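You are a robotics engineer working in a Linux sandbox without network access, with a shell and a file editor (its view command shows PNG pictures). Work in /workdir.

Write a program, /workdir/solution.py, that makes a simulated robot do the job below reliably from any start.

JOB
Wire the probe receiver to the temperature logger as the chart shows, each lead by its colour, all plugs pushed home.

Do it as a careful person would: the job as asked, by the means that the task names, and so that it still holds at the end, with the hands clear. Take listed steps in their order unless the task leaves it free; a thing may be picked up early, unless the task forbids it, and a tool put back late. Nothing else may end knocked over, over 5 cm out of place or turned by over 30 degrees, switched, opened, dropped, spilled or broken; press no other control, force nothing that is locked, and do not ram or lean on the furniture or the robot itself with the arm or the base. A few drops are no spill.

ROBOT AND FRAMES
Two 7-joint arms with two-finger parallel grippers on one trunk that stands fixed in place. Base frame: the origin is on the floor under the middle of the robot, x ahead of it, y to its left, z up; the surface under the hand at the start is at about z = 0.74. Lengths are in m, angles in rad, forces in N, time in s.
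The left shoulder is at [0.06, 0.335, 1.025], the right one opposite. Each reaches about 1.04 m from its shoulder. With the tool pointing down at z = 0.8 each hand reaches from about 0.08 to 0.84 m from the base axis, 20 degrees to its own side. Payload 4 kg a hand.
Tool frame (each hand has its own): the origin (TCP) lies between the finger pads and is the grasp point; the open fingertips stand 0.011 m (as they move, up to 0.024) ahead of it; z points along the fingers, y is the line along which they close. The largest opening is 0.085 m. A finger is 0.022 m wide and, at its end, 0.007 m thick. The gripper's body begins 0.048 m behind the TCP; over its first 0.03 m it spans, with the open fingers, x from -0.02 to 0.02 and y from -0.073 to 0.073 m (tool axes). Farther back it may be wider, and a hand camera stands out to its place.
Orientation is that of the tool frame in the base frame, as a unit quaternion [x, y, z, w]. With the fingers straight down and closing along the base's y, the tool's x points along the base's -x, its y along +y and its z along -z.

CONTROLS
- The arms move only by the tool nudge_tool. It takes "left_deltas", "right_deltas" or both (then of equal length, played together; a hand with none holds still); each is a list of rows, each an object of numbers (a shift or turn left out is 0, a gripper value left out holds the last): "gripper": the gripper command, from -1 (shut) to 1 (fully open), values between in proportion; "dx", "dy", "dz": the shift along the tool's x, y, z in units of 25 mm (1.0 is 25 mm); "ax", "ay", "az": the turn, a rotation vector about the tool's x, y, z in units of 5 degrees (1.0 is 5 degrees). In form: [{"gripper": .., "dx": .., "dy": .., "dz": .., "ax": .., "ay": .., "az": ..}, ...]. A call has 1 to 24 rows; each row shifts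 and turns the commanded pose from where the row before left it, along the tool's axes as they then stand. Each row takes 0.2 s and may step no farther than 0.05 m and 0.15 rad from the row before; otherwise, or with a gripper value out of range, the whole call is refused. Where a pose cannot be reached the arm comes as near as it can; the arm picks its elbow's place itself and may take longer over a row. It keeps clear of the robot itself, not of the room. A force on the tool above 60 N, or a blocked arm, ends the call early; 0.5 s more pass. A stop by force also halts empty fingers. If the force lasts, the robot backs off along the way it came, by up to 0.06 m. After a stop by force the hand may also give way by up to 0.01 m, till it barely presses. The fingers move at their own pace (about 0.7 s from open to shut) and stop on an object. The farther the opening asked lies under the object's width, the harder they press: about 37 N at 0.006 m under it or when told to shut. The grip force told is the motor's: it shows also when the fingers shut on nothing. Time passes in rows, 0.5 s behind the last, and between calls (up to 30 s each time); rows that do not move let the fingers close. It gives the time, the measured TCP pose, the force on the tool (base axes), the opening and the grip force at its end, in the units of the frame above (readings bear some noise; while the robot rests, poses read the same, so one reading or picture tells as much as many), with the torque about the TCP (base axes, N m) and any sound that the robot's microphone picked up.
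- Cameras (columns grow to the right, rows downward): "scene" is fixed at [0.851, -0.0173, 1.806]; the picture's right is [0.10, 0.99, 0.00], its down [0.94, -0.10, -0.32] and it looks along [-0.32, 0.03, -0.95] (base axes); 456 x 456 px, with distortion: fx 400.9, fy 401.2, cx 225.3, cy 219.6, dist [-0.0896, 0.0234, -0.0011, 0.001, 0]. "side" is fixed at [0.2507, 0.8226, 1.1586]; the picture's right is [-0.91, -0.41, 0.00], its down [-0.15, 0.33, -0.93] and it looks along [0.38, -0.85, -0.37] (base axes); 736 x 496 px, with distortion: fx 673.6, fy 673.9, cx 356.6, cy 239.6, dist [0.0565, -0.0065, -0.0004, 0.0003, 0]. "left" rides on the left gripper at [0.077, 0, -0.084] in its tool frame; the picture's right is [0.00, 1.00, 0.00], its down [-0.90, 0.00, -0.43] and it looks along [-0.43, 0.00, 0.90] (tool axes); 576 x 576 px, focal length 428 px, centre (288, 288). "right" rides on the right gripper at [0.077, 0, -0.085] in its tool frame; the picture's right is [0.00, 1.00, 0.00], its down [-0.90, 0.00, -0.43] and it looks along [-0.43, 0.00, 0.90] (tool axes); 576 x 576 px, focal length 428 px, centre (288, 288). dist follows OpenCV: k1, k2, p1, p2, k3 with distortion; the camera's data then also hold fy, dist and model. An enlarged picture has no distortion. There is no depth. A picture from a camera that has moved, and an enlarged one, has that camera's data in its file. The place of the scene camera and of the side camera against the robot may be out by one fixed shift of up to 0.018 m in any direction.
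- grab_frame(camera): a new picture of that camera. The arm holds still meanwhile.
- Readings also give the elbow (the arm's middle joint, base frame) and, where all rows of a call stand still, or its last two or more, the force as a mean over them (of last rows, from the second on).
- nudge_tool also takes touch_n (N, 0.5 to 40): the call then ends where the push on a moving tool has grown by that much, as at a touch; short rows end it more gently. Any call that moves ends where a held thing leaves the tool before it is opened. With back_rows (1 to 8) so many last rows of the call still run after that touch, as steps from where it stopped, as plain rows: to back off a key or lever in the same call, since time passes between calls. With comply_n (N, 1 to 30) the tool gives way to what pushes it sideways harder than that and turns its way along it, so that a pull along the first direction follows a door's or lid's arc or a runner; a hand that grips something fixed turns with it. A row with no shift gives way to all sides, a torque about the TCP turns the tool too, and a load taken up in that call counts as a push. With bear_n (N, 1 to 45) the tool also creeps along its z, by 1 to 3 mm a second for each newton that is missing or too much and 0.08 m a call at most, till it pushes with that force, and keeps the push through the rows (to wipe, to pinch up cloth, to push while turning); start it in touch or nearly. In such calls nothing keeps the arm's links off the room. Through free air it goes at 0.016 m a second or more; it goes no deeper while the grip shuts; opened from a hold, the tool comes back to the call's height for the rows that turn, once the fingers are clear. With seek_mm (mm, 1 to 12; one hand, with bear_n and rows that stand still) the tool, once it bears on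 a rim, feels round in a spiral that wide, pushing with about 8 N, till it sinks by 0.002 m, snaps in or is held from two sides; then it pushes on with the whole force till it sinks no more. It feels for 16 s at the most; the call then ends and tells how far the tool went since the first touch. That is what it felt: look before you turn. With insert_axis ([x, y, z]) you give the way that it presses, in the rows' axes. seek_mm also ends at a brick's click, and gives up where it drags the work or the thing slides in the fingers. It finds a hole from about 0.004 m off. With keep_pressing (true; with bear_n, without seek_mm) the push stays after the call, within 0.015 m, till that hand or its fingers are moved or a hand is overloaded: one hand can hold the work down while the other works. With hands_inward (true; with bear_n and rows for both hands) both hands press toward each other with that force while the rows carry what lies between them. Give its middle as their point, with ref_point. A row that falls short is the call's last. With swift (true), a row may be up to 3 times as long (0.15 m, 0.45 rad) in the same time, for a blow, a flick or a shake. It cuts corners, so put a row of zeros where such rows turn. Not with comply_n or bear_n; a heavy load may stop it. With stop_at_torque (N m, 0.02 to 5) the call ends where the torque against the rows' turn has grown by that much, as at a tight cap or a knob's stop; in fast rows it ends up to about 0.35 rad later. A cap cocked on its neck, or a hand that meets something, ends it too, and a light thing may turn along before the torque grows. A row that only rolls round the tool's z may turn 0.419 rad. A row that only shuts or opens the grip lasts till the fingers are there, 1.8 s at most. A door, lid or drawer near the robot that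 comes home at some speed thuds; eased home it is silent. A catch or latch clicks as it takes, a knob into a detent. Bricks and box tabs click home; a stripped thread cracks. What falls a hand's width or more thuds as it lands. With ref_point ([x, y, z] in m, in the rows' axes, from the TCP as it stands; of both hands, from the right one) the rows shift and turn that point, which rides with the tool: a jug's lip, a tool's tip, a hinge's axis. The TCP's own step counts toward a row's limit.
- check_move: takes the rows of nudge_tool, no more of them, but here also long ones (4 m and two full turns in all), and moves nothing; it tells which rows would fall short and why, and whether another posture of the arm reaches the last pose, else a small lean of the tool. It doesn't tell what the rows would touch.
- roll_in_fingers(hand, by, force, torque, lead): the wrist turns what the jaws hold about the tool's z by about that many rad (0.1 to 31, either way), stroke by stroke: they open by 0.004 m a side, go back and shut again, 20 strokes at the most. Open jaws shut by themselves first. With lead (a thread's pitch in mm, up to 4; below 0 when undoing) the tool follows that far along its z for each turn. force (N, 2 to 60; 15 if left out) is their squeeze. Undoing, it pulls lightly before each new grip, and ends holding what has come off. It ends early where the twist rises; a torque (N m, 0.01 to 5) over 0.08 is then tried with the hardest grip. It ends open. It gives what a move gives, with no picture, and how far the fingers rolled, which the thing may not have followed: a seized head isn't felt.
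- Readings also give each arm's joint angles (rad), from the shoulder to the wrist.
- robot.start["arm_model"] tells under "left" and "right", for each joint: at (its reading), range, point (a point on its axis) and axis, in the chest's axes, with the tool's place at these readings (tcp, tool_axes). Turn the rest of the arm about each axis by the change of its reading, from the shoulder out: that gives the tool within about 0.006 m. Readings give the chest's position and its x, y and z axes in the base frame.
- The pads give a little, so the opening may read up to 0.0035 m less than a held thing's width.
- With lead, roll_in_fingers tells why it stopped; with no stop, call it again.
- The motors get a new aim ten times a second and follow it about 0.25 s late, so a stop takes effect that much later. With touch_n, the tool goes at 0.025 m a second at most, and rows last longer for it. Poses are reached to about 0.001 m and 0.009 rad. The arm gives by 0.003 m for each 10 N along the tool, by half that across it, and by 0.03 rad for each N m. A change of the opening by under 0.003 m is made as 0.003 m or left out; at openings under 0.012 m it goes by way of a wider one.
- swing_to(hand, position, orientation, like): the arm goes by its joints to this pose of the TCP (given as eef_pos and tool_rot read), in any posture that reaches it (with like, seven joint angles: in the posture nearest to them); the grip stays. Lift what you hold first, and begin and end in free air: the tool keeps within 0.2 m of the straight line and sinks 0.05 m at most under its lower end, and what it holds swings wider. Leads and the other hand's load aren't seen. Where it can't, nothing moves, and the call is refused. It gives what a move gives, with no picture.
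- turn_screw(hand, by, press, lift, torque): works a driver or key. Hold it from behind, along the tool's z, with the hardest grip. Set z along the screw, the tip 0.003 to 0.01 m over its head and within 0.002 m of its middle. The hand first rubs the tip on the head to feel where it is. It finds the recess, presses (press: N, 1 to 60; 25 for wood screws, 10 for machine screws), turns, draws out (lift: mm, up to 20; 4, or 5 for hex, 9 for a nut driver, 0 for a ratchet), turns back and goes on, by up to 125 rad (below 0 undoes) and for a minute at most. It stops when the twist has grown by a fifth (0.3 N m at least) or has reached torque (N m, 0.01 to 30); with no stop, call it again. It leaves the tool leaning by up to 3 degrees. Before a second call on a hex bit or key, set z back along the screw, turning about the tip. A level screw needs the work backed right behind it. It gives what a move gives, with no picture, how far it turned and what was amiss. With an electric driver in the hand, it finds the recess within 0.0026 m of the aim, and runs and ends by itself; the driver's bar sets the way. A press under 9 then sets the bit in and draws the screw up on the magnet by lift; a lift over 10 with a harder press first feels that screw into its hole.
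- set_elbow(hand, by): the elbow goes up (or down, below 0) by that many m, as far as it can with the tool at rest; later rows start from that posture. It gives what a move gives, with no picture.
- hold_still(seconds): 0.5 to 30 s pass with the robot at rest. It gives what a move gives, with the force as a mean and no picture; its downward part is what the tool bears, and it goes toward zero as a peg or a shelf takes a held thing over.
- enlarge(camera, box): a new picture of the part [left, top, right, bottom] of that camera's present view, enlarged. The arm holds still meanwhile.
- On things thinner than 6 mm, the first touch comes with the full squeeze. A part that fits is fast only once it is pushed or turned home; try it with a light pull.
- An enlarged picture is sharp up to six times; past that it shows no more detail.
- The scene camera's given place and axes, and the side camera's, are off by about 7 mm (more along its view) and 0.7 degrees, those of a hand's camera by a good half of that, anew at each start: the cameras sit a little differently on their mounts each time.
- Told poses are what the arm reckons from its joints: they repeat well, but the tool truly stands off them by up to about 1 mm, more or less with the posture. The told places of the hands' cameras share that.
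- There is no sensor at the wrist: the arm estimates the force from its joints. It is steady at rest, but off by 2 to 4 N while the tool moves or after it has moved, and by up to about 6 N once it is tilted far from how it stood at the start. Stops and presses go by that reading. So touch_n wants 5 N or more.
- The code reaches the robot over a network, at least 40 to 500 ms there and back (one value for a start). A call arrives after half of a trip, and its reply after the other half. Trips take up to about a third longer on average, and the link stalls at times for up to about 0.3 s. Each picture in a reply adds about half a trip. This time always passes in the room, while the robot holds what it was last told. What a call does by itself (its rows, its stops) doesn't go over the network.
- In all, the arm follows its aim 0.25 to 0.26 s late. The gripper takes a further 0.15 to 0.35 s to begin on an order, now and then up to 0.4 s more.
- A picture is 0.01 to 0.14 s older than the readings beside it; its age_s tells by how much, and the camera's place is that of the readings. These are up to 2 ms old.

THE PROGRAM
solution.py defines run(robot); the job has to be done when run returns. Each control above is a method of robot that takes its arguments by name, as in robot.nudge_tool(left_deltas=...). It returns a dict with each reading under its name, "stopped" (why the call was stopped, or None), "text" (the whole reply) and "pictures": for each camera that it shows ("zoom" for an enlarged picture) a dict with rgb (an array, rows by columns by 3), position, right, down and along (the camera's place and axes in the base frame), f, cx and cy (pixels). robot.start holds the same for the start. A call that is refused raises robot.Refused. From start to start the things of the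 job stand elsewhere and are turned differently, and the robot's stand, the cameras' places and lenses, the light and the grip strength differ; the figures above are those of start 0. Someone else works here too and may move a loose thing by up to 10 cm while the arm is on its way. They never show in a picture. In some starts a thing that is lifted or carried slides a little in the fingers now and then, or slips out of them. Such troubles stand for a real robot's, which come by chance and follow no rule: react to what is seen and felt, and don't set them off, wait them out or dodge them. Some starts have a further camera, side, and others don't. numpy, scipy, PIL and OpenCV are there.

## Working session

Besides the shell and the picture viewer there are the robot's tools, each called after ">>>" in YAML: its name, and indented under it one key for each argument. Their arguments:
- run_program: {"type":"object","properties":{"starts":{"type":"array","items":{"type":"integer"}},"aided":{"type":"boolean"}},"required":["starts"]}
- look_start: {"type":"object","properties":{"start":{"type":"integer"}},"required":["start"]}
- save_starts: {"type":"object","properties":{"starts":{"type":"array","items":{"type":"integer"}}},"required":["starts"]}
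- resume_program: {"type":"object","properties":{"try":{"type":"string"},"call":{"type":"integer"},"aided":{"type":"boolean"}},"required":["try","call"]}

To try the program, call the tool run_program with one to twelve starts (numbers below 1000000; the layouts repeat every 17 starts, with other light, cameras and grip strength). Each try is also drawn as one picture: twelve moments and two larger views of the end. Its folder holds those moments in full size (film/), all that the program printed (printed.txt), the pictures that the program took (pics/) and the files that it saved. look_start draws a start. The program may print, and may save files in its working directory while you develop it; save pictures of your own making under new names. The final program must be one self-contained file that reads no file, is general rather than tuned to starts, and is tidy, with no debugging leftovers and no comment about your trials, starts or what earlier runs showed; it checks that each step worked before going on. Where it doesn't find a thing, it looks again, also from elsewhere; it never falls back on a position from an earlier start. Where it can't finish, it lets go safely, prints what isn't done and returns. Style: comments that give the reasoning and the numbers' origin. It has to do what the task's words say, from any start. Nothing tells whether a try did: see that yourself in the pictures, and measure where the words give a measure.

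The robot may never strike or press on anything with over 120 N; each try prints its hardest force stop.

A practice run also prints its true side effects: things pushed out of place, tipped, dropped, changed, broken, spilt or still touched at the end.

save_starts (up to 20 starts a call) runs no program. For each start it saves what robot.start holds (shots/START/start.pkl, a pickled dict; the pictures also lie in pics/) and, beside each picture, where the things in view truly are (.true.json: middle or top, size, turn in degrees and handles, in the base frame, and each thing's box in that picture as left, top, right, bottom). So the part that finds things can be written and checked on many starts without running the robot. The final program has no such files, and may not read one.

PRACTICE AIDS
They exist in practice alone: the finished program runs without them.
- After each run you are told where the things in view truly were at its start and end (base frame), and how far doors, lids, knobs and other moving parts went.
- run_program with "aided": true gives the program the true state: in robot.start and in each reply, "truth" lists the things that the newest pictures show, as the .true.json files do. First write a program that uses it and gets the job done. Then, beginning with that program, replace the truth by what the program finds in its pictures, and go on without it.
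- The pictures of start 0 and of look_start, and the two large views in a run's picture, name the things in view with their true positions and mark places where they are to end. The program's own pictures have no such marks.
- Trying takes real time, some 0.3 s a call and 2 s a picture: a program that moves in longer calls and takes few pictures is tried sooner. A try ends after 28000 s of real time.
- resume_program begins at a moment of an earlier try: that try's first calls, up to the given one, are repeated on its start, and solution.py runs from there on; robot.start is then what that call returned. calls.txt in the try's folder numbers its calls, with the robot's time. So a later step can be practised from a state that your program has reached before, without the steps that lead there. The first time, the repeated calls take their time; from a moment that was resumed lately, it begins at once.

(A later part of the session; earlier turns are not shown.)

```bash
cd /workdir && cat src/d_plugs.py src/e_chart.py
```

```text
# ---------------------------------------------------------------- colours

# Hue of each lead and the tolerance round it, in degrees; the warm ones lie close together.
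HUES = {"red": (2, 10), "orange": (20, 9), "yellow": (44, 10),
        "green": (130, 25), "blue": (221, 18), "purple": (271, 20)}


def likeness(rgb, colour):
    """0 to 1 for each pixel: how much it looks like that lead's plastic."""
    rgb = np.asarray(rgb, np.float32)
    hue, saturation, value = cv2.cvtColor(rgb.reshape(-1, 1, 3), cv2.COLOR_RGB2HSV).reshape(-1, 3).T
    vivid = np.clip((saturation * value / (value + 12) - 0.18) / 0.17, 0, 1)
    if colour == "white":
        like = (1 - vivid) * np.clip((value - 35) / 25, 0, 1)
    elif colour is None:
        like = vivid
    else:
        like = vivid * np.clip(3 - 2.5 * abs(wrap(hue - HUES[colour][0])) / HUES[colour][1], 0, 1)
    return like.reshape(rgb.shape[:-1])


# ---------------------------------------------------------------- plugs

# A plug along its axis, from the body's middle: half sizes of the body, and (place, radius) of the ends
# of the black boot and of the pin.
BODY = np.array([0.007, 0.007, 0.014])
ROUNDING = 0.003
BOOT = np.array([[-0.014, 0.0045], [-0.022, 0.003]])
PIN = np.array([[0.014, 0.00175], [0.028, 0.00175]])


class Plug:
    """The middle of a plug's body and its axes; the third axis points along the pin."""

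    def __init__(self, centre, axes, score=0.0):
        self.centre, self.axes, self.score = np.asarray(centre, float), axes, score

    @classmethod
    def along(cls, centre, axis, face):
        axis = unit(axis)
        face = unit(face - axis * (face @ axis))
        return cls(centre, np.column_stack([face, np.cross(axis, face), axis]))

    @property
    def axis(self):
        return self.axes[:, 2]

    @property
    def tip(self):
        return self.centre + PIN[1, 0] * self.axis

    def into(self, pose):
        return Plug(pose[1].T @ (self.centre - pose[0]), pose[1].T @ self.axes, self.score)

    def out_of(self, pose):
        return Plug(pose[0] + pose[1] @ self.centre, pose[1] @ self.axes, self.score)


def plug_skeleton():
    """Points on the lines that the plug's outline keeps a radius from: place, line, side, radius, part."""
    e, inner, rows = np.eye(3), BODY - ROUNDING, []
    for k in range(3):
        for i in (-1, 1):
            for j in (-1, 1):
                side = i * e[k - 1] + j * e[k - 2]
                part, count = ("side", 7) if k == 2 else ("end", 4)
                rows += [((side + t * e[k]) * inner, e[k], side, ROUNDING, part) for t in np.linspace(-0.9, 0.9, count)]
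    for part, ends, shares in (("boot", BOOT, (0.25, 0.45, 0.65, 0.85)), ("pin", PIN, (0.15, 0.35, 0.55, 0.75))):
        for t in shares:
            place, radius = ends[0] + t * (ends[1] - ends[0])
            rows += [(place * e[2], sign * e[2], 0 * e[2], radius, part) for sign in (-1, 1)]
    return [np.array(column) for column in zip(*rows)]


SKELETON = plug_skeleton()


def outline(eye):
    """The visible outline for a camera at `eye` in the plug's frame: points, outward normals and parts."""
    place, line, side, radius, part = SKELETON
    normal = np.cross(line, place - eye)
    normal /= np.linalg.norm(normal, axis=1, keepdims=True)
    normal *= np.where((normal * side).sum(1) < 0, -1, 1)[:, None]
    keep = (normal * side).min(1) > -1e-9
    point, normal, part = (place + radius[:, None] * normal)[keep], normal[keep], part[keep]
    # The body's round corners, the pin's tip, and the boot's foot where it shows against the body.
    toward, across = unit([eye[0], eye[1], 0]), unit([-eye[1], eye[0], 0])
    lengthwise = np.cross(unit(eye), across)
    angles = np.radians([30, 60, 120, 150, 210, 240, 300, 330])[:, None]
    fan = np.cos(angles) * across + np.sin(angles) * lengthwise
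    extras = [(np.sign(n) * (BODY - ROUNDING) + ROUNDING * n, n, "end") for n in fan]
    extras += [((PIN[1, 0] - 0.0002) * UP + 0.0005 * lengthwise, lengthwise, "tip")]
    if eye[2] < -BODY[2]:
        extras += [(BOOT[0, 0] * UP + BOOT[0, 1] * unit(toward + s * across), lengthwise, "boot") for s in (-0.4, 0, 0.4)]
    point, normal, part = (np.concatenate([old, new]) for old, new in zip((point, normal, part), zip(*extras)))
    # The body hides what lies behind it, and the pin or boot that points at the camera hides some of its edge.
    spans = np.sort([(s * (BODY - 1e-4) - point) / (eye - point + 1e-12) for s in (-1, 1)], 0)
    hidden = (spans[0].max(1) < spans[1].min(1)) & (spans[1].min(1) > 0)
    girth = np.where(point[:, 2] > 0, PIN[0, 1], BOOT[0, 1]) + 0.0003
    covered = (abs(point @ across) < girth) & (point[:, 2] * np.sign(eye[2]) > 0) & (abs(eye[2]) > BODY[2])
    # An end's edge that is seen nearly along its length tells nothing.
    keep = np.where(np.isin(part, ("side", "end")), ~covered, ~hidden) & ((part != "end") | (abs(normal[:, 2]) > 0.25))
    return point[keep], normal[keep], part[keep]


def edge_profiles(view, plug, colour, reach):
    """How strong an edge of the right kind lies at each offset across each point of the outline."""
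    point, normal, part = outline(plug.axes.T @ (view.position - plug.centre))
    point, normal = point @ plug.axes.T, normal @ plug.axes.T
    pixel = np.linalg.norm(plug.centre - view.position) / view.K[0, 0]
    step = max(pixel / 2, reach / 14)
    # The colours on the two sides are taken 0.7 mm off, clear of the sheen on the round edges.
    count, off = int(np.ceil(reach / step)), max(4, int(0.0007 / step))
    offsets = step * np.arange(-count - off, count + off + 1)
    along = np.cross(normal, unit(plug.centre - view.position))
    lines = plug.centre + point[:, None] + offsets[:, None] * normal[:, None]
    along *= np.where(part == "side", 0.0009, 0.0003)[:, None]
    pixels = view.project(lines + np.array([-1, 0, 1])[:, None, None, None] * along[:, None])
    image, grain = view.smoothed(step / pixel)
    rgb = sample(image, pixels).mean(0)
    like = likeness(rgb, colour)

    def at(values, shift):
        return values[:, off + shift:off + shift + 2 * count + 1]

    inner, outer = at(rgb, -off).max(-1), at(rgb, off).max(-1)
    jump = np.square(at(rgb, 2) - at(rgb, -2)).sum(-1)
    edge = np.sqrt(np.maximum(jump - (1.3 * grain) ** 2, 0)) / (np.maximum(inner, outer) + 25)
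    fits = at(like, -off) * (1 if colour == "white" else 1 - 0.9 * at(like, off))
    black = np.clip(2.6 - 3 * inner / (outer + 1), 0, 1)
    edge *= np.select([np.isin(part, ("side", "end"))[:, None], part[:, None] == "boot"], [fits, black], 1.0)
    inside = ((pixels[1, :, count + off] > 2) & (pixels[1, :, count + off] < view.size - 3)).all(1)
    return point, normal, part, offsets[off:-off], edge * inside[:, None], pixel


COARSE, FINE = (3, 2.2, 1.6, 1.2, 0.9, 0.7, 0.5, 0.4), (1.6, 1.2, 0.9, 0.7, 0.5, 0.4, 0.3, 0.25, 0.2)
FREE = dict(side=1, end=1, boot=1, pin=0.4, tip=2)
GRIPPED = dict(FREE, side=0, tip=4)
SEATED = dict(FREE, pin=0, tip=0)


def fit_plug(views, guess, colour, shifts, turns, reaches=COARSE, parts=FREE):
    """Pulls the plug's outline onto the edges in the views, in ever narrower bands (mm).

    Each row of `shifts` and `turns` is a direction divided by how far the guess may be off along or about it.
    Each view may see the plug 0.4 mm aside, as an arm stands a little off its readings. The score is the
    share of the outline that ends on an edge.
    """
    centre, axes, slack = guess.centre, guess.axes, np.zeros((len(views), 3))
    prior = block_diag(shifts.T @ shifts, turns.T @ turns, np.eye(slack.size) / (0.0004 if views[1:] else 1e-6) ** 2)
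    for reach in np.array(reaches) / 1000:
        matrix = prior.copy()
        vector = prior @ np.r_[guess.centre - centre, rotvec(guess.axes @ axes.T), -slack.ravel()]
        for k, view in enumerate(views):
            point, normal, part, offsets, edge, pixel = edge_profiles(view, Plug(centre + slack[k], axes), colour, 2 * reach)
            width = max(reach, pixel)
            pull = edge ** 3 * np.exp(-0.5 * (offsets / width) ** 2) + 1e-12
            offset = pull @ offsets / pull.sum(1)
            strength = pull.max(1) ** (1 / 3)
            weight = strength ** 2 / (strength ** 2 + FAINT ** 2) / (1 + (2 * offset / width) ** 2)
            weight *= np.array([parts[name] for name in part]) / max(0.4 * width, 0.5 * pixel) ** 2
            slope = np.column_stack([normal, np.cross(point, normal)] + [normal * (j == k) for j in range(len(views))])
            matrix += slope.T @ (weight[:, None] * slope)
            vector += slope.T @ (weight * offset)
        change = np.linalg.solve(matrix, vector)
        centre, axes, slack = centre + change[:3], turn(change[3:6]) @ axes, slack + change[6:].reshape(-1, 3)
    shares = []
    for view, aside in zip(views, slack):
        *_, part, _, edge, _ = edge_profiles(view, Plug(centre + aside, axes), colour, 0.0002)
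        share = edge.max(1) ** 2 / (edge.max(1) ** 2 + FAINT ** 2)
        shares.append(np.average(share, weights=[parts[name] for name in part]))
    plug = Plug(centre, axes, float(np.mean(shares)))
    plug.slack = slack  # DEV
    return plug


FAINT = 0.08  # a relative step in colour that is just clear of the pictures' grain


def plug_spots(flat, seen, colour, step, angles, boot_at):
    """Likely plugs in a picture to scale, the best first: (pixel, direction of the pin in the picture).

    A plug is a smooth patch of its colour between two long edges, with the black boot at one end. The edges
    matter most for the white one, which in the shade is as grey as the table.
    """
    like, value = likeness(flat, colour) * seen, flat.max(-1)
    near = np.ones((3, 3), np.uint8)
    dx, dy = (cv2.Sobel(flat, -1, *order) / (4 * (cv2.dilate(value, near) + 25))[..., None] for order in ((1, 0), (0, 1)))
    half = int(0.026 / step)
    rows, columns = step * np.mgrid[-half:half + 1, -half:half + 1]

    def mean(image, mask):
        return cv2.filter2D(image.astype(np.float32), -1, (mask / mask.sum()).astype(np.float32))

    scores, directions = [], np.column_stack([np.cos(np.radians(angles)), np.sin(np.radians(angles))])
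    for c, s in directions:
        along, across = c * columns + s * rows, c * rows - s * columns
        body, boot = abs(along) < 0.6 * boot_at, (abs(along + boot_at) < 0.003) & (abs(across) < 0.0025)
        edge = np.square(np.float32(c) * dy - np.float32(s) * dx).sum(-1)
        edge = edge / (edge + max(FAINT ** 2, 9 * np.median(edge[seen])))
        sides = [mean(cv2.dilate(edge, near), body & (abs(across - offset) < 0.001)) for offset in (-0.0078, 0.0078)]
        core = body & (abs(across) < 0.0045)
        dark = np.clip(1.6 - 2 * mean(value, boot) / (mean(value, core) + 1), 0, 1)
        flanks = mean(like, body & (abs(abs(across) - 0.0125) < 0.002)) * (colour != "white")
        scores.append(mean(like * (1 - 0.5 * edge), core) * (0.5 * sum(sides) + np.minimum(*sides) + 1.5 * dark - flanks) / 3.5)
    best = np.argmax(scores, 0)
    return [(peak, directions[best[peak[1], peak[0]]])
            for peak in peaks(np.max(scores, 0).astype(np.float32), 0.25, 2 * int(0.008 / step) + 1)[:10]]


def fit_lying(view, guess, colour):
    """A plug that lies on one of its faces, on the table or propped a little by a cord."""
    shifts = np.diag(1 / np.array([0.005, 0.005, 0.001]))
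    turns = np.array([UP / 0.2, guess.axis / 0.05, np.cross(UP, guess.axis) / 0.04])
    return fit_plug([view], guess, colour, shifts, turns)


def lying_plugs(view, colour, low, high):
    """The plugs of that colour that lie in a rectangle of the table."""
    plan = Plan(low, high, TABLE_Z + 0.010, 0.0015)
    plugs = []
    for pixel, (c, s) in plug_spots(*plan.draw(view, view.smoothed(0.7)[0]), colour, plan.step, np.arange(0, 360, 15), 0.019):
        guess = Plug.along(plan.place(pixel) - 0.003 * UP, c * plan.across + s * plan.down, UP)
        plugs.append(fit_lying(view, guess, colour))
    return sorted(plugs, key=lambda plug: -plug.score)


def hanging_guesses(view, colour, expected):
    """Poses, each fitted to this one view, for a plug that hangs pin down within 0.06 m of the expected place."""
    ray = unit(expected - view.position)
    across, step = unit(np.cross(ray, UP)), 0.001
    down = np.cross(ray, across)
    corner = expected - 0.085 * (across + down)
    image, _ = view.smoothed(0.6 * step * view.K[0, 0] / np.linalg.norm(expected - view.position))
    flat, seen = view.flatten(corner, step * across, step * down, (171, 171), image)
    seen[:25] = seen[-25:] = seen[:, :25] = seen[:, -25:] = False
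    guesses = []
    for pixel, (c, s) in plug_spots(flat, seen, colour, step, np.arange(50, 131, 10), 0.0165)[:3]:
        spot = corner + step * (pixel[0] * across + pixel[1] * down)
        axis = c * abs(down[2]) * across - s * UP
        for scale in (0.9, 1.0, 1.1):
            for roll in (0, 30, 60):
                guess = Plug.along(view.position + scale * (spot - view.position), axis, heading(azimuth(ray) + roll))
                guesses.append(fit_plug([view], guess, colour, np.eye(3) / 0.015, np.eye(3) / 0.25))
    return sorted((plug for plug in guesses if np.linalg.norm(plug.centre - expected) < 0.06), key=lambda plug: -plug.score)


def fit_hanging(views, guess, colour):
    """The best fit to all the views, from starts spread along the first view's ray and round the plug's axis."""
    ray = unit(guess.centre - views[0].position)
    starts = [Plug.along(guess.centre + depth * ray, unit(guess.axis - UP), heading(roll))
              for depth in (-0.016, -0.008, 0, 0.008, 0.016) for roll in (0, 30, 60)]
    fits = [fit_plug(views, start, colour, np.eye(3) / 0.02, np.eye(3) / 0.3, (4, 3, 2.2, 1.6, 1.2, 0.9)) for start in starts]
    best = max(fits, key=lambda plug: plug.score)
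    starts = [Plug(best.centre, best.axes @ turn(np.radians(roll) * UP)) for roll in (0, 22, 45, 68)]
    fits = [fit_plug(views, start, colour, np.eye(3) / 0.02, np.eye(3) / 0.3, FINE) for start in starts]
    return max(fits, key=lambda plug: plug.score)


def fit_held(view, pose, guess, colour):
    """A plug between the pads, in the tool's frame: it can only have slid or turned in the pads' plane."""
    shifts = (pose[1] / [0.006, 0.0007, 0.006]).T
    turns = (pose[1] / [0.03, 0.2, 0.03]).T
    fits = []
    for slide in (-0.005, 0, 0.005):
        for tilt in (-0.2, 0, 0.2):
            start = Plug(guess.centre + slide * guess.axis, turn([0, tilt, 0]) @ guess.axes).out_of(pose)
            fits.append(fit_plug([view], start, colour, shifts, turns, (3, 2.2) + FINE, GRIPPED))
    return max(fits, key=lambda plug: plug.score).into(pose)


# ---------------------------------------------------------------- the chart

def glyph(cell):
    """The dark mark in the middle of a cell, stretched to a standard size and normalised; None if there is none."""
    paper, ink = np.percentile(cell, [80, 3])
    if ink > 0.75 * paper:
        return None
    darkness = np.clip((paper - cell) / (paper - ink), 0, 1).astype(np.float32)
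    count, _, stats, centres = cv2.connectedComponentsWithStats((darkness > 0.5).astype(np.uint8))
    off_centre = np.linalg.norm(centres / cell.shape[::-1] - 0.5, axis=1)
    left, top, width, height, _ = stats[1 + np.argmax((stats[:, 4] * np.exp(-(off_centre / 0.25) ** 2))[1:])]
    mark = cv2.resize(darkness[top:top + height, left:left + width], (16, 20), interpolation=cv2.INTER_AREA)
    mark = cv2.GaussianBlur(mark, (0, 0), 0.8)
    return (mark - mark.mean()).ravel() / (np.linalg.norm(mark - mark.mean()) + 1e-6)


def socket_labels(view, row, box):
    """The mark beside each socket: dark letters behind the receiver's, light digits before the logger's."""
    step, marks = 0.0005, []
    for socket in row.sockets:
        corner = socket + (0.038 if box == "receiver" else -0.010) * row.ahead + 0.016 * row.left
        cell = grey(view.flatten(corner, -step * row.left, -step * row.ahead, (64, 56))[0])
        marks.append(glyph(cell if box == "receiver" else cell.max() + cell.min() - cell))
    return marks


def chart_icons(image):
    """{colour: (left icon, right icon)}: the pairs of coloured plugs that stand in two columns on paper."""
    pairs = []
    for colour in HUES:
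        blobs = cv2.morphologyEx((likeness(image, colour) > 0.5).astype(np.uint8), cv2.MORPH_OPEN, np.ones((11, 11)))
        _, _, stats, centres = cv2.connectedComponentsWithStats(blobs)
        centres = [c for c, s in zip(centres[1:], stats[1:]) if s[4] < 1200]
        pairs += [(colour, np.array([a, b])) for a in centres for b in centres
                  if 100 < b[0] - a[0] < 220 and abs(b[1] - a[1]) < 0.25 * (b[0] - a[0])]
    groups = [{colour: other for colour, other in pairs if abs(other - pair)[:, 0].max() < 25} for _, pair in pairs]
    return max(groups, key=len, default={})


def chart_lines(view, receiver):
    """[(colour, letter, digit)] for the chart's lines. The white line is any line without a coloured icon."""
    # Near enough to size the icons: the chart leans back by 30 degrees, 0.15 m behind the receiver's sockets.
    rise = np.array([np.sin(np.pi / 6), 0, np.cos(np.pi / 6)])
    corner = np.array([receiver.centre[0] + 0.15, receiver.centre[1] + 0.35, TABLE_Z]) + 0.4 * rise
    image = view.flatten(corner, np.array([0, -0.001, 0]), -0.001 * rise, (700, 460))[0]
    icons = chart_icons(image)
    if len(icons) < len(HUES):
        return []
    heights = np.array([pair[:, 1].mean() for pair in icons.values()])
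    gaps = np.diff(np.sort(heights))
    lines = np.r_[0, np.cumsum(np.rint(gaps / np.median(gaps)))][heights.argsort().argsort()].astype(int)
    # Redrawn with lines 60 px apart and the icons at 200 and 500, the letters stand at 128 and the digits at 578.
    grid = np.array([[(200, 120 + 60 * k), (500, 120 + 60 * k)] for k in lines], float)
    warp = cv2.findHomography(np.reshape(list(icons.values()), (-1, 2)), grid.reshape(-1, 2))[0]
    page = cv2.warpPerspective(grey(image), warp, (700, 240 + 60 * lines.max()))
    names = dict(zip(lines, icons))
    blank = [k for k in range(lines.max()) if k not in names] or [-1, lines.max() + 1]
    return [(names.get(k, "white"), *(glyph(page[88 + 60 * k:152 + 60 * k, x - 32:x + 32]) for x in (128, 578)))
            for k in [*names, *blank]]


def read_chart(lines, labels):
    """{colour: {box: socket}} by matching the chart's marks with the boxes' labels; None if it is not clear."""
    colours = sorted({line[0] for line in lines})
    if len(colours) != SOCKETS:
        return None
    wiring = {colour: {} for colour in colours}
    for column, box in enumerate(("receiver", "logger"), 1):
        match = np.zeros((SOCKETS, SOCKETS))
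        for line in lines:
            for marks in labels[box]:
                found = [0 if mark is None or line[column] is None else mark @ line[column] for mark in marks]
                k = colours.index(line[0])
                match[k] = np.maximum(match[k], found)
        # One hidden mark does no harm: it gets the socket that is left over.
        _, sockets = linear_sum_assignment(-match)
        clear = (match.argmax(1) == sockets) & (match.max(1) > 0.75)
        if clear.sum() < SOCKETS - 1:
            return None
        for colour, socket in zip(colours, sockets):
            wiring[colour][box] = int(socket)
    return wiring
```

```bash
cd /workdir && cat src/m_arm.py; cat src/n_job.py
```

```text
# ---------------------------------------------------------------- moving

def yaw_of(axes):
    """The tool's heading, counted so that a turn never crosses the stop of the wrist's last joint."""
    return wrap(azimuth(axes[:, 1]) + 90, 60)


def shifted(pose, by):
    return pose[0] + by, pose[1]


def backed(pose, by):
    return shifted(pose, -by * pose[1][:, 2])


def split_turn(a, b):
    """The turn from one pose to another, as a turn about the vertical and a rest about the tool's axes."""
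    swivel = np.radians(yaw_of(b[1]) - yaw_of(a[1])) * UP
    return swivel, rotvec(a[1].T @ turn(-swivel) @ b[1])


def row_between(a, b):
    shift = a[1].T @ (b[0] - a[0]) / 0.025
    spin = np.degrees(rotvec(a[1].T @ b[1])) / 5
    return dict(zip(("dx", "dy", "dz", "ax", "ay", "az"), map(float, np.r_[shift, spin])))


def grip_command(opening):
    return float(np.clip(2 * opening / WIDE_OPEN - 1, -1, 1))


class Arms:
    """The two arms: turns lists of poses into rows, and keeps the latest readings."""

    def __init__(self, robot):
        self.robot = robot
        self.reading = robot.start
        self.cameras = {hand: Camera(robot.start["pictures"][hand]) for hand in HANDS}

    def pose(self, hand):
        return (np.array(self.reading[hand + "_eef_pos"], float),
                Rotation.from_quat(self.reading[hand + "_tool_rot"]).as_matrix())

    def width(self, hand):
        return self.reading[hand + "_grip_width"]

    def look(self, hand, at=None, radius=0.04):
        """A picture from a hand's camera; with `at`, an enlarged one of a ball round that place."""
        if at is None:
            reply = self.robot.grab_frame(camera=hand)
            self.truth(reply)  # DEV
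            return View(reply["pictures"][hand], self.cameras[hand])
        position, axes = self.pose(hand)
        x, y, z = CAMERA_AXES.T @ (axes.T @ (at - position) - CAMERA_AT)
        half = int(np.clip(FOCAL * radius / z, 48, 288))
        middle = np.clip(288 + FOCAL * np.array([x, y]) / z, half, 576 - half).astype(int)
        reply = self.robot.enlarge(camera=hand, box=[*map(int, middle - half), *map(int, middle + half)])
        self.truth(reply)  # DEV
        return View(reply["pictures"]["zoom"], self.cameras[hand])

    def truth(self, reply):  # DEV
        self.last_truth = reply.get("truth")  # DEV
        self.count = getattr(self, "count", 0) + 1  # DEV
        log("   pic", self.count)  # DEV

    def swing(self, hand, pose, like):
        """Goes to a pose by the joints, ending in the posture nearest to `like`."""
        self.reading = self.robot.swing_to(hand=hand, position=[float(v) for v in pose[0]], like=like,
                                           orientation=[float(v) for v in Rotation.from_matrix(pose[1]).as_quat()])
        self.trace([hand])  # DEV

    def nudge(self, rows, **options):
        self.reading = self.robot.nudge_tool(**{hand + "_deltas": some for hand, some in rows.items()}, **options)

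    def rows(self, paths, step):
        """Rows that play {hand: [pose, ...]} together, leg by leg; `step` is a row's length, or one for each leg."""
        tracks = {hand: [self.pose(hand)] for hand in paths}
        poses = list(zip(*paths.values()))
        for ends, length in zip(poses, np.broadcast_to(step, len(poses))):
            legs = [(track, track[-1], end, *split_turn(track[-1], end)) for track, end in zip(tracks.values(), ends)]
            # A row may turn 0.15 rad.
            count = max(max(np.linalg.norm(b[0] - a[0]) / length, np.linalg.norm(a[1].T @ swivel + rest) / 0.12)
                        for _, a, b, swivel, rest in legs)
            for share in np.linspace(0, 1, max(1, int(np.ceil(count))) + 1)[1:]:
                for track, a, b, swivel, rest in legs:
                    track.append((a[0] + share * (b[0] - a[0]), turn(share * swivel) @ a[1] @ turn(share * rest)))
        self.tracks = tracks  # DEV
        return {hand: [row_between(a, b) for a, b in zip(track, track[1:])] for hand, track in tracks.items()}

    def can_move(self, paths):
        reply = self.robot.check_move(**{hand + "_deltas": rows[:24] for hand, rows in self.rows(paths, 0.04).items()})
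        log("   CHECK", reply["text"][:300])  # DEV
        return "short by" not in reply["text"]

    def move(self, paths, step=0.04, opening=None, **options):
        """Tells whether the hands got to the end of their paths."""
        rows = self.rows(paths, step)
        if opening is not None:
            for some in rows.values():
                some[0]["gripper"] = grip_command(opening)
        for first in range(0, max(map(len, rows.values())), 24):
            self.nudge({hand: some[first:first + 24] for hand, some in rows.items()}, **options)
            self.trace(paths, self.tracks, first + 24)  # DEV
            if self.reading["stopped"] or "out of reach" in self.reading["text"]:
                return False
        return True

    def grip(self, hands, opening):
        self.nudge({hand: [{"gripper": grip_command(opening)}] for hand in hands})
        self.trace(hands)  # DEV

    def trace(self, hands, tracks=None, last=None):  # DEV
        r = self.reading  # DEV
        extra = [l for l in r["text"].split("\n") if not l.startswith(("clock", "left_", "right_", "chest", "left joints", "right joints"))]  # DEV
        for h in hands:  # DEV
            p = self.pose(h)[0]  # DEV
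            e = "" if tracks is None else ((p - tracks[h][min(last, len(tracks[h]) - 1)][0]) * 1000).round(1)  # DEV
            log("   t", r["clock"], h, p, e, "F", r[h + "_wrist_force"], "w", r[h + "_grip_width"], "q", np.round(r[h + "_joint angles"], 2))  # DEV
        if extra:  # DEV
            log("   NOTE", r["clock"], extra)  # DEV


LEAN = 40
BOX = {"left": "receiver", "right": "logger"}
SOCKET_HEADING = {"left": 90, "right": 180}
STATION_HEADING = {"left": 78, "right": 184}
GRIP_HEADINGS = {"left": range(56, 105, 6), "right": range(158, 207, 6)}
HOLDING_HEADING = {"left": 50, "right": 200}
POSTURE = [0, 0.62, 0, 1.0, 0, 1.35, 0]
SHOULDER = np.array([0.06, 0.335, 1.025])
HOLD = (0.016, 0.009)
FINGER_CORNER = np.array([0.011, 0, 0.024])


class Trouble(Exception):
    pass


def eye_pose(target, yaw, lean, distance):
    axes = tool_axes(yaw, lean)
    return target - axes @ (CAMERA_AT + distance * CAMERA_AXES[:, 2]), axes


def hold_pose(plug, yaw):
    a = plug.axis
    side = unit(heading(yaw) - a * (a @ heading(yaw)))
    c, s = np.cos(np.radians(LEAN)), np.sin(np.radians(LEAN))
    x, z = c * side + s * a, c * a - s * side
    return plug.centre - HOLD[0] * a + HOLD[1] * side, np.column_stack([x, np.cross(z, x), z])


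def lean_of(held):
    return float(np.degrees(np.arctan2(held.axis[0], held.axis[2])))


def fit_for_socket(held):
    clearance = BODY[2] - (FINGER_CORNER - held.centre) @ held.axis
    return (held.score > 0.4 and abs(lean_of(held) - LEAN) < 13 and 0.002 < clearance < 0.012
            and abs(held.centre[0] - 0.002) < 0.007)


def hang(held, axes):
    """From the TCP to the tip of the plug that hangs from a held one."""
    plug = held.out_of((np.zeros(3), axes))
    bend = np.arccos(plug.axis[2]) / 2
    out = unit(-plug.axis * [1, 1, 0] + 1e-3 * axes[:, 2] * [1, 1, 0])
    return plug.centre - 0.022 * plug.axis + 0.04 * np.sin(bend) * out - (0.327 - 0.045 * (1 - np.cos(bend))) * UP


def rest_pose(hand):
    return eye_pose(np.array([0.62, 0.31 * SIDE[hand], TABLE_Z]), 0, -10, 0.42)


class Job:
    def __init__(self, robot):
        self.robot, self.arms = robot, Arms(robot)
        self.held = {}
        self.colour = None
        self.tried = []

    def go(self, paths, **options):
        arrived = self.arms.move(paths, **options)
        for hand in [hand for hand in self.held if self.arms.width(hand) < 0.009]:
            del self.held[hand]
            raise Trouble("the plug left the fingers")
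        if not arrived:
            raise Trouble("a move was stopped")

    def park(self, hands):
        self.go({hand: [rest_pose(hand)] for hand in hands}, opening=WIDE_OPEN)
        for hand in hands:
            if abs(np.subtract(self.arms.reading[hand + "_joint angles"], POSTURE)).max() > 0.5:
                self.arms.swing(hand, rest_pose(hand), POSTURE)

    def survey(self):
        arms = self.arms
        z = TABLE_Z + BOX_HEIGHT
        views = [View(self.robot.start["pictures"][hand], arms.cameras[hand]) for hand in HANDS]
        rings = [ring for view in views for ring in find_rings(view, (0.4, -0.35), (0.85, 0.35), z)]
        middle = np.median([ring.place for ring in rings], 0) if len(rings) > 6 else np.array([0.62, 0, z])
        for hand in HANDS:
            arms.swing(hand, rest_pose(hand), POSTURE)

        def sight(hand, pose):
            arms.move({hand: [pose]})
            view = arms.look(hand)
            rings.extend(find_rings(view, middle[:2] - (0.15, 0.28), middle[:2] + (0.15, 0.28), z))
            return view

        tops = [sight("left", eye_pose(middle, 0, -10, 0.32))]
        rows = {box: whole_row([ring for ring in rings if ring.box == box]) for box in BOX.values()}
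        middle = (rows["logger"].centre + rows["receiver"].centre) / 2
        tops.append(sight("left", eye_pose(middle, 90, 0, 0.30)))
        sight("left", eye_pose(middle, 90, LEAN, 0.24))
        self.park(["left"])
        tops.append(sight("right", eye_pose(middle, 20, -10, 0.32)))
        tops.append(sight("right", eye_pose(middle, 100, 0, 0.30)))
        sight("right", eye_pose(middle, 180, 0, 0.30))
        charts = [sight("right", (middle + [-0.09, y, 0.18], tool_axes(180, LEAN + 3))) for y in (0.0, -0.07)]
        sight("right", eye_pose(middle, 180, LEAN, 0.24))
        self.rows = adjust(rings, rows, list(arms.cameras.values()))
        for view in tops + charts:
            view.correct()
        labels = {box: [socket_labels(view, row, box) for view in tops] for box, row in self.rows.items()}
        self.wiring = read_chart([line for view in charts for line in chart_lines(view, self.rows["receiver"])], labels)
        log("ROWS", [(r.centre.tolist(), r.yaw) for r in self.rows.values()], "MOUNT", [c.mount.tolist() for c in arms.cameras.values()])  # DEV
        log(self.wiring)  # DEV
        logger = self.rows["logger"]
        self.station = np.array([max(0.41, logger.centre[0] - 0.165), 0.02, TABLE_Z])
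        self.go({"right": [eye_pose(middle - [0.05, 0.15, 0], 100, 0, 0.36)]})

    def show(self, what, plug):  # DEV
        t = [x for x in self.arms.last_truth or [] if x["name"] == self.colour + " plug"]  # DEV
        t = min(t, key=lambda x: np.linalg.norm(x["centre"] - plug.centre), default=None)  # DEV
        mid = plug.centre + 0.003 * plug.axis  # DEV
        log(what, self.colour, plug.centre, plug.axis, "tilt %.1f roll %.0f score %.2f" % (np.degrees(np.arccos(-plug.axis[2])), azimuth(plug.axes[:, 0]) % 90, plug.score), t and ("TRUE", ((mid - t["centre"]) * 1000).round(1), t["yaw"], t.get("tilt")))  # DEV

    def awkwardness(self, plug):
        """What speaks against picking this plug up; 1 and more rules it out."""
        ahead, left, _ = self.rows["receiver"].local(plug.centre)
        if (ahead > 0.03 and abs(left) < 0.29) or np.hypot(*plug.centre[:2]) > 0.86:
            return 1.0
        room = min(row.clearance(plug.centre, box) for box, row in self.rows.items())
        if room < 0.01:
            return 1.0
        failures = sum(np.linalg.norm(plug.centre - place) < 0.015 for place in self.tried)
        return (2 * max(0.9 - plug.score, 0) + 0.5 * max(plug.centre[0] - 0.45, 0)
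                + 10 * max(0.04 - room, 0) + 0.25 * failures)

    def find(self):
        arms = self.arms
        self.park(HANDS)
        plugs = []
        for hand in HANDS:
            ys = sorted([0, 0.62 * SIDE[hand]])
            plugs += lying_plugs(arms.look(hand), self.colour, (0.3, ys[0]), (1.0, ys[1]))
        for p in plugs:  # DEV
            if p.score > 0.5: self.show("LYING %.2f" % self.awkwardness(p), p)  # DEV
        plug = min(plugs, key=self.awkwardness, default=None)
        if plug is not None and self.awkwardness(plug) < 0.6:
            return plug
        for hand, x, y in (("left", 0.45, 0.08), ("right", 0.45, -0.08), ("left", 0.5, 0.48), ("right", 0.5, -0.48)):
            self.go({hand: [eye_pose(np.array([x, y, TABLE_Z]), 0, -10, 0.36)]})
            plugs += lying_plugs(arms.look(hand), self.colour, (x - 0.25, y - 0.25), (x + 0.3, y + 0.25))
            self.park([hand])
            plug = min(plugs, key=self.awkwardness, default=None)
            if plug is not None and self.awkwardness(plug) < 0.6:
                return plug
        if plug is None or self.awkwardness(plug) >= 1:
            raise Trouble("no plug of the lead is to be seen")
        return plug

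    def pick(self):
        arms = self.arms
        plug = self.find()
        self.tried.append(plug.centre)
        hand = "left" if plug.centre[1] > 0 else "right"
        self.go({hand: [(plug.centre + 0.11 * UP, tool_axes(wrap(2 * azimuth(plug.axis)) / 2))]}, opening=0.045)
        plug = fit_lying(arms.look(hand, plug.centre), plug, self.colour)
        self.show("CLOSE", plug)  # DEV
        if plug.score < 0.5:
            raise Trouble("the plug is no longer there")
        pose = np.r_[plug.centre[:2], TABLE_Z + 0.029], tool_axes(wrap(2 * azimuth(plug.axis)) / 2)
        self.go({hand: [shifted(pose, 0.025 * UP)]}, opening=0.028)
        self.go({hand: [pose]}, step=0.005, touch_n=10)
        arms.grip([hand], 0)
        if abs(arms.width(hand) - 0.014) > 0.003:
            raise Trouble("the fingers missed the plug")
        self.held[hand] = plug.into(arms.pose(hand))

    def way_in(self, hand):
        """From a hand's own side to the station, passing wide of a lead that hangs there."""
        gate = self.station + 0.16 * heading(90 if hand == "left" else 228) + 0.16 * UP
        return [(self.station + [0.03, 0.22 * SIDE[hand], 0.2], tool_axes(STATION_HEADING[hand] - 30, 10)),
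                (gate, tool_axes(STATION_HEADING[hand], 15))]

    def take_hanging(self, hand):
        arms, holder, colour = self.arms, OTHER[hand], self.colour
        held, pose = self.held[holder], arms.pose(holder)
        crosswise = abs(lean_of(held)) > 70
        if crosswise:
            axes = tool_axes(40 * SIDE[holder] * np.sign(held.axis[0]))
        else:
            axes = tool_axes(HOLDING_HEADING[holder], lean_of(held) - 35)
        touching = self.station - hang(held, axes), axes
        if np.linalg.norm((pose[0] - touching[0])[:2]) > 0.12:
            top = np.r_[(pose[0] - 0.11 * crosswise * held.out_of(pose).axis)[:2], touching[0][2] + 0.12]
            top[0] = np.clip(top[0], 0.45, 0.66)
            laid_back = turn([0, -0.35 * (top[0] > 0.52), 0]) @ pose[1]
            self.go({holder: [shifted(pose, 0.05 * UP), (top - 0.14 * UP, laid_back), (top, laid_back)]}, step=0.025)
            self.robot.grab_frame(camera="scene")  # DEV
            self.go({holder: [(np.r_[self.station[0], top[1:]], axes), shifted(touching, 0.12 * UP)]}, step=0.02)
        self.go({holder: [shifted(touching, 0.03 * UP)]}, step=0.025)
        expected = self.station + 0.055 * UP
        look = eye_pose(expected, STATION_HEADING[hand] + 17, 30, 0.24)
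        self.go({hand: self.way_in(hand) + [look]}, opening=WIDE_OPEN)
        self.go({holder: [shifted(touching, rise * UP) for rise in (-0.04, -0.02, 0.01, 0.028)]}, step=(0.02, 0.005, 0.0015, 0.003))
        guesses = hanging_guesses(arms.look(hand, expected, 0.085), colour, expected)
        if not guesses or guesses[0].score < 0.5:
            raise Trouble("the hanging plug is not to be seen")
        self.show("GUESS", guesses[0])  # DEV
        first = arms.look(hand, guesses[0].centre)
        self.go({hand: [eye_pose(guesses[0].centre, STATION_HEADING[hand] - 17, 32, 0.23)]})
        plug = fit_hanging([first, arms.look(hand, guesses[0].centre)], guesses[0], colour)
        self.show("HANG", plug)  # DEV
        log("   hang miss", plug.tip - arms.pose(holder)[0] - hang(self.held[holder], arms.pose(holder)[1]), "exit", -arms.pose(holder)[1] @ self.held[holder].axis)  # DEV
        if plug.score < 0.45 or plug.axis[2] > -0.8:
            raise Trouble("the plug does not hang free")
        def askew(yaw):
            return abs(wrap(4 * (azimuth(plug.axes[:, 0]) - yaw))) / 4 + 0.4 * abs(yaw - STATION_HEADING[hand])

        for yaw in sorted(GRIP_HEADINGS[hand], key=askew):
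            pose = hold_pose(plug, yaw)
            path = [shifted(pose, 0.05 * heading(yaw) + 0.02 * UP), shifted(pose, 0.03 * heading(yaw)), pose]
            if arms.can_move({hand: path}):
                break
        log("   yaw", yaw, "askew", askew(yaw))  # DEV
        self.go({hand: path[:2]}, opening=0.04)
        self.go({hand: [pose]}, step=0.01)
        arms.grip([hand], 0)
        if not 0.011 < arms.width(hand) < 0.02:
            raise Trouble("the fingers missed the plug")
        held = plug.into(arms.pose(hand))
        self.held[hand] = Plug.along(held.centre * [1, 0, 1], held.axis * [1, 0, 1], np.array([0, 1.0, 0]))
        self.measure_held(hand)

    def measure_held(self, hand):
        pose = self.arms.pose(hand)
        view = self.arms.look(hand, self.held[hand].out_of(pose).centre, 0.036)
        held = self.held[hand] = fit_held(view, pose, self.held[hand], self.colour)
        log("HELD", hand, "in tool", (held.centre * 1000).round(1), "tip", (held.tip * 1000).round(1), "angle %.1f" % lean_of(held), "clear %.1f" % (1000 * (BODY[2] - (FINGER_CORNER - held.centre) @ held.axis)), "score %.2f" % held.score, "width", self.arms.width(hand), fit_for_socket(held))  # DEV

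    def put_down(self, hand):
        """Lays one hand's plug on the table beside the station, while the other hand keeps its end."""
        arms, other = self.arms, OTHER[hand]
        out = np.array([0, SIDE[hand], 0])
        low = self.station + 0.11 * out + 0.045 * UP, arms.pose(hand)[1]
        aside = self.station - 0.05 * out + 0.09 * UP, tool_axes(STATION_HEADING[other], LEAN)
        above = np.r_[low[0][:2], min(arms.pose(hand)[0][2], low[0][2] + 0.2)], low[1]
        self.go({hand: [above, low], other: [aside, aside]}, step=0.025)
        del self.held[hand]
        arms.grip([hand], 0.035)
        self.go({hand: [backed(low, 0.04), shifted(low, 0.15 * UP + 0.09 * out)]})

    def socket(self, hand):
        return self.rows[BOX[hand]].sockets[self.wiring[self.colour][BOX[hand]]]

    def socket_pose(self, hand, height):
        held = self.held[hand]
        for yaw in self.rows[BOX[hand]].yaw + SOCKET_HEADING[hand] + np.arange(0, 36, 5):
            axes = tool_axes(yaw, lean_of(held))
            position = self.socket(hand) - axes @ held.tip
            if np.linalg.norm(position + 0.14 * UP - 0.31 * axes[:, 2] - SHOULDER * [1, SIDE[hand], 1]) < 0.72:
                break
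        return position + height * UP, axes

    def push(self, hand, force):
        arms = self.arms
        start = arms.pose(hand)
        arms.nudge({hand: [{}] * 3}, bear_n=force, seek_mm=4, insert_axis=[float(v) for v in start[1].T @ -UP])
        arms.trace([hand])  # DEV
        log("SEAT", hand, force, "tip", ((self.held[hand].out_of(arms.pose(hand)).tip - self.socket(hand)) * 1000).round(1), "turned", np.degrees(rotvec(arms.pose(hand)[1] @ start[1].T)).round(1), "snap" in arms.reading["text"], arms.reading["clock"], arms.reading[hand + "_grip_force"])  # DEV
        return "snap" in arms.reading["text"]

    def push_home(self, hand):
        self.go({hand: [self.socket_pose(hand, 0.003)]}, step=0.006)
        return any(self.push(hand, force) for force in (10, 18, 28, 45))

    def plug_in(self):
        arms = self.arms
        above = {hand: self.socket_pose(hand, 0.14) for hand in HANDS}
        gap = above["left"][0] - above["right"][0]
        height = above["right"][0][2] - TABLE_Z
        front = {"right": (self.station + [0.01, -0.04, height], tool_axes(175, LEAN)),
                 "left": (self.station + [0.07, 0.07, height], tool_axes(STATION_HEADING["left"], LEAN))}
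        self.go({hand: [(np.r_[front[hand][0][:2], (arms.pose(hand)[0][2] * 3 + front[hand][0][2]) / 4], front[hand][1]),
                        front[hand]] for hand in HANDS}, step=0.025)
        self.go({"left": [shifted(above["left"], [0, 0.04, 0]), shifted(above["left"], -0.09 * UP)],
                 "right": [shifted(above["right"], [-0.03, 0, 0]), shifted(above["right"], -0.09 * UP)]}, step=0.025)
        for hand in HANDS:
            view = arms.look(hand, self.socket(hand), 0.05)
            rings = find_rings(view, self.socket(hand)[:2] - 0.03, self.socket(hand)[:2] + 0.03, self.socket(hand)[2])
            log("RING", hand, [(r.box, ((r.place - self.socket(hand)) * 1000).round(1)) for r in rings])  # DEV
            self.measure_held(hand)
        if not all(map(fit_for_socket, self.held.values())):
            raise Trouble("a plug has slid in the fingers")
        self.go({hand: [self.socket_pose(hand, 0.012)] for hand in HANDS}, step=0.012)
        for hand in HANDS:
            for _ in range(3):
                if self.push_home(hand):
                    break
                arms.look(hand)
                self.go({hand: [shifted(arms.pose(hand), 0.02 * UP)]}, step=0.005)
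                self.measure_held(hand)
            else:
                raise SystemExit("no snap")  # DEV
        self.held = {}
        arms.grip(HANDS, 0.026)
        self.go({hand: [backed(arms.pose(hand), 0.04)] for hand in HANDS}, step=0.012)
        for hand in HANDS:
            arms.look(hand, self.socket(hand) + 0.014 * UP)
        away = {"left": [0, 0.06, 0.12], "right": [-0.04, -0.02, 0.13]}
        self.go({hand: [shifted(backed(arms.pose(hand), 0.02), 0.02 * UP), shifted(arms.pose(hand), away[hand])] for hand in HANDS}, step=0.025)
        self.go({"left": [(np.array([0.58, 0.25, 1.02]), tool_axes(70, 10))], "right": [(np.array([0.48, -0.22, 1.02]), tool_axes(120, 10))]})
        self.robot.grab_frame(camera="scene")  # DEV

    def regroup(self):
        """Takes the empty hands out of the way after something went wrong."""
        arms = self.arms
        for hand in HANDS:
            arms.look(hand)  # DEV
        for hand in HANDS:
            if hand not in self.held:
                arms.grip([hand], 0.035)
                pose = backed(arms.pose(hand), 0.04)
                way_out = self.way_in(hand)[::-1]
                if np.linalg.norm((pose[0] - self.station)[:2]) < 0.15 and self.held:
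                    path = [pose, shifted(pose, 0.04 * heading(yaw_of(pose[1])))] + way_out
                else:
                    up = shifted(pose, max(TABLE_Z + 0.24 - pose[0][2], 0) * UP)
                    path = [pose, up, (np.r_[way_out[1][0][:2], up[0][2]], way_out[1][1])]
                arms.move({hand: path}, step=0.025)

    def wire(self, colour):
        self.colour, self.tried = colour, []
        troubles = 0
        for _ in range(20):
            try:
                poor = [hand for hand in self.held if not fit_for_socket(self.held[hand])]
                if not self.held:
                    self.pick()
                elif len(self.held) == 1:
                    self.take_hanging(OTHER[next(iter(self.held))])
                elif poor:
                    self.put_down(poor[0])
                else:
                    self.plug_in()
                    return True
            except Trouble as trouble:
                log("TROUBLE", self.arms.reading["clock"], trouble)  # DEV
                troubles += 1
                self.regroup()
                if troubles > 3:  # DEV
                    raise SystemExit("too many troubles")  # DEV
        return False

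    def run(self):
        self.survey()
        for colour in sorted(self.wiring, key=lambda c: -self.wiring[c]["receiver"]):
            log("=====", colour, self.arms.reading["clock"])  # DEV
            if not self.wire(colour):
                return
        self.park(HANDS)


def run(robot):
    try:  # DEV
        Job(robot).run()
    except SystemExit as e:  # DEV
        log("EXIT", e)  # DEV
        print("EXIT", e)  # DEV
```

```bash
cd /workdir && cat dev.py; ls runs | tail -20; ls runs/016_start0 runs/016_start0/pics | head -80; grep -E "^SEAT|^HELD|^====|TROUBLE|^HANG|^RING|NOTE" runs/016_start0/trace.txt | cut -c1-330
```

```text
import json,cv2,numpy as np,pickle,glob
def load(path):
    d=json.load(open(path.replace('.png','.json')))
    d={k:(np.array(v,float) if isinstance(v,list) else v) for k,v in d.items()}
    d['rgb']=cv2.imread(path)[:,:,::-1].copy()
    return d
def ray(p,u,v):
    d=p['right']*(u-p['cx'])/p['f']+p['down']*(v-p['cy'])/p['f']+p['along']
    return d/np.linalg.norm(d)
def tri(obs):
    A=np.zeros((3,3));b=np.zeros(3)
    for p,u,v in obs:
        d=ray(p,u,v);M=np.eye(3)-np.outer(d,d);A+=M;b+=M@p['position']
    return np.linalg.solve(A,b)
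def onz(p,u,v,z):
    d=ray(p,u,v);return p['position']+d*(z-p['position'][2])/d[2]
def sheet(files,out='v/a.png',n=3,size=600):
    ims=[]
    for f in files:
        im=cv2.imread(f) if isinstance(f,str) else f
        h,w=im.shape[:2];s=size/max(h,w)
        im=cv2.resize(im,None,fx=s,fy=s,interpolation=cv2.INTER_AREA if s<1 else cv2.INTER_CUBIC)
        c=np.zeros((size,size,3),np.uint8);c[:im.shape[0],:im.shape[1]]=im[:size,:size]
        if isinstance(f,str): cv2.putText(c,f.split('/')[-1][:-4],(5,18),0,0.55,(0,255,255),1,cv2.LINE_AA)
        ims.append(c)
    while len(ims)%n: ims.append(ims[0]*0)
    cv2.imwrite(out,np.vstack([np.hstack(ims[i:i+n]) for i in range(0,len(ims),n)]))
def srcs(*names):
    import os
    return ''.join(open('src/'+f).read() for f in sorted(os.listdir('src')) if f[0] in names)
def overlay(view,plug,outline,half=0.04,size=400):
    c=view.project(plug.centre);r=half*view.K[0,0]/np.linalg.norm(plug.centre-view.position);s=size/2/r
    M=np.array([[s,0,size/2-s*c[0]],[0,s,size/2-s*c[1]]])
    im=cv2.warpAffine(np.ascontiguousarray(view.rgb[:,:,::-1]),M,(size,size),flags=cv2.INTER_CUBIC).clip(0,255)
    im=(255*(im/255)**0.7).astype(np.uint8)
    P,N,part=outline(plug.axes.T@(view.position-plug.centre))
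    for p,k in zip(view.project(plug.centre+P@plug.axes.T),part):
        q=M@np.r_[p,1];cv2.circle(im,tuple((q*16).astype(int)),20,dict(side=(0,255,0),end=(255,255,0),tip=(0,0,255),boot=(0,255,255),pin=(255,0,255))[k],-1,cv2.LINE_AA,4)
    cv2.putText(im,'%.2f'%plug.score,(4,16),0,0.5,(0,255,255),1,cv2.LINE_AA)
    return im
def cams(run,Camera):
    import re
    t=open(f'runs/{run}/trace.txt').read();m=eval(re.search(r'MOUNT (.*)',t).group(1));C={}
    for h,x in zip(('left','right'),m):
        C[h]=Camera(load(f'runs/{run}/pics/000_{h}.png'));C[h].mount=np.array(x)
    return C
009_start12
009_start15
009_start2
009_start3
009_start5
009_start9
012_start0
013_start0
014_start1
015_start0
015_start1
015_start2
015_start3
016_start0
016_start1
016_start3
017_start0
017_start1
017_start3
017_start7
runs/016_start0:
calls.txt
film
film.png
pics
printed.txt
solution.py
trace.txt

runs/016_start0/pics:
000_left.json
000_left.png
000_right.json
000_right.png
000_scene.json
000_scene.png
000_side.json
000_side.png
006_left.json
006_left.png
009_left.json
009_left.png
011_left.json
011_left.png
015_right.json
015_right.png
018_right.json
018_right.png
020_right.json
020_right.png
023_right.json
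023_right.png
025_right.json
025_right.png
027_right.json
027_right.png
031_left.json
031_left.png
032_right.json
032_right.png
035_zoom.json
035_zoom.png
041_scene.json
041_scene.png
051_left.json
051_left.png
052_zoom.json
052_zoom.png
055_zoom.json
055_zoom.png
061_zoom.json
061_zoom.png
073_right.json
073_right.png
074_zoom.json
074_zoom.png
076_zoom.json
076_zoom.png
082_zoom.json
082_zoom.png
086_zoom.json
086_zoom.png
087_zoom.json
087_zoom.png
088_zoom.json
088_zoom.png
089_zoom.json
089_zoom.png
099_zoom.json
099_zoom.png
100_zoom.json
100_zoom.png
104_scene.json
104_scene.png
106_left.json
106_left.png
107_right.json
107_right.png
110_zoom.json
110_zoom.png
===== green 47.3
HANG green [0.4059 0.0287 0.7971] [ 0.0993 -0.1234 -0.9874] tilt 9.1 roll 59 score 0.97 None
HELD left in tool [ 4.3 -0.4 15.7] tip [21.9 -0.2 37.4] angle 38.9 clear 3.3 score 0.96 width 0.014 True
HANG green [0.4371 0.013  0.8007] [-0.3045  0.0671 -0.9501] tilt 18.2 roll 46 score 0.94 None
HELD right in tool [ 1.5  0.5 19.8] tip [18.3  0.2 42.2] angle 36.9 clear 4.9 score 0.95 width 0.014 True
RING left [('receiver', array([-0.5, -0.6,  0. ]))]
HELD left in tool [ 4.1 -0.8 15.8] tip [21.8 -0.7 37.5] angle 39.2 clear 3.3 score 0.95 width 0.014 True
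RING right [('logger', array([-0.5,  0.2,  0. ]))]
HELD right in tool [ 1.7  0.5 20.1] tip [18.7  0.3 42.4] angle 37.4 clear 5.3 score 0.99 width 0.014 True
   NOTE 142.0 ['the left tool went since the first touch: [-0.0001, 0.0003, -0.0112]', 'heard: snap', 'stopped in row 3 (left hand): it sank and bears again, or is held from two sides; the commanded pose is now the measured one']
SEAT left tip [ -0.3  -2.2 -15.1] turned [-1.5 -0.2 -0.3] True
   NOTE 148.3 ['the right tool went since the first touch: [-0.0022, 0.0001, -0.0146]', 'heard: snap', 'stopped in row 3 (right hand): it sank and bears again, or is held from two sides; the commanded pose is now the measured one']
SEAT right tip [  4.7   0.5 -18. ] turned [ 0.8 -9.  -0.8] True
===== yellow 157.2
HANG yellow [0.4075 0.0139 0.7948] [ 0.0887  0.1419 -0.9859] tilt 9.6 roll 38 score 0.93 None
HELD right in tool [ 0.4  0.  20.2] tip [16.6  0.1 43.1] angle 35.3 clear 4.8 score 0.97 width 0.014 True
HANG yellow [0.4031 0.0275 0.794 ] [-0.1964  0.2934 -0.9356] tilt 20.7 roll 54 score 0.96 None
HELD left in tool [ 4.7 -0.3 16. ] tip [22.2 -0.5 37.9] angle 38.5 clear 3.8 score 0.97 width 0.014 True
RING left [('receiver', array([-0.4, -0.5,  0. ]))]
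HELD left in tool [ 5.2 -1.  15.9] tip [22.7 -1.2 37.8] angle 38.8 clear 4.1 score 0.92 width 0.014 True
RING right [('logger', array([-0.2,  0.2,  0. ])), ('receiver', array([-17.5,  19.9,   0. ]))]
HELD right in tool [-0.4  0.3 20. ] tip [16.4  0.4 42.4] angle 36.8 clear 4.0 score 0.91 width 0.014 True
   NOTE 253.8 ['the left tool went since the first touch: [0.0001, 0.0005, -0.0068]', 'heard: snap', 'stopped in row 3 (left hand): it sank and bears again, or is held from two sides; the commanded pose is now the measured one']
SEAT left tip [ -0.4  -1.  -14.2] turned [-1.6  0.1 -0.5] True
   NOTE 259.6 ['the right tool went since the first touch: [-0.002, -0.0003, -0.0182]', 'heard: snap', 'stopped in row 3 (right hand): it sank and bears again, or is held from two sides; the commanded pose is now the measured one']
SEAT right tip [  2.9   0.7 -16.6] turned [ 0.9 -6.8  0.2] True
===== white 268.2
HANG white [ 0.4394 -0.0368  0.8893] [-0.1911  0.18   -0.9649] tilt 15.2 roll 28 score 0.34 None
TROUBLE 311.5 the plug does not hang free
   NOTE 330.8 ['right hand out of reach, approached as far as the arm can: row 5 (row 5: the arm would meet the other arm; short by 0.008 m and 0.052 rad)']
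TROUBLE 330.8 a move was stopped
   NOTE 333.2 ['right hand out of reach, approached as far as the arm can: row 1 (row 1: the arm would meet the other arm; short by 0.015 m and 0.0 rad)']
   NOTE 348.4 ['right hand out of reach, approached as far as the arm can: row 5 (row 5: the arm would meet the other arm; short by 0.014 m and 0.07 rad)']
TROUBLE 348.4 a move was stopped
   NOTE 350.9 ['right hand out of reach, approached as far as the arm can: row 1 (row 1: the arm would meet the other arm; short by 0.009 m and 0.0 rad)']
   NOTE 365.8 ['right hand out of reach, approached as far as the arm can: row 5 (row 5: the arm would meet the other arm; short by 0.009 m and 0.052 rad)']
TROUBLE 365.8 a move was stopped
   NOTE 368.4 ['right hand out of reach, approached as far as the arm can: row 1 (row 1: the arm would meet the other arm; short by 0.006 m and 0.0 rad)']
```

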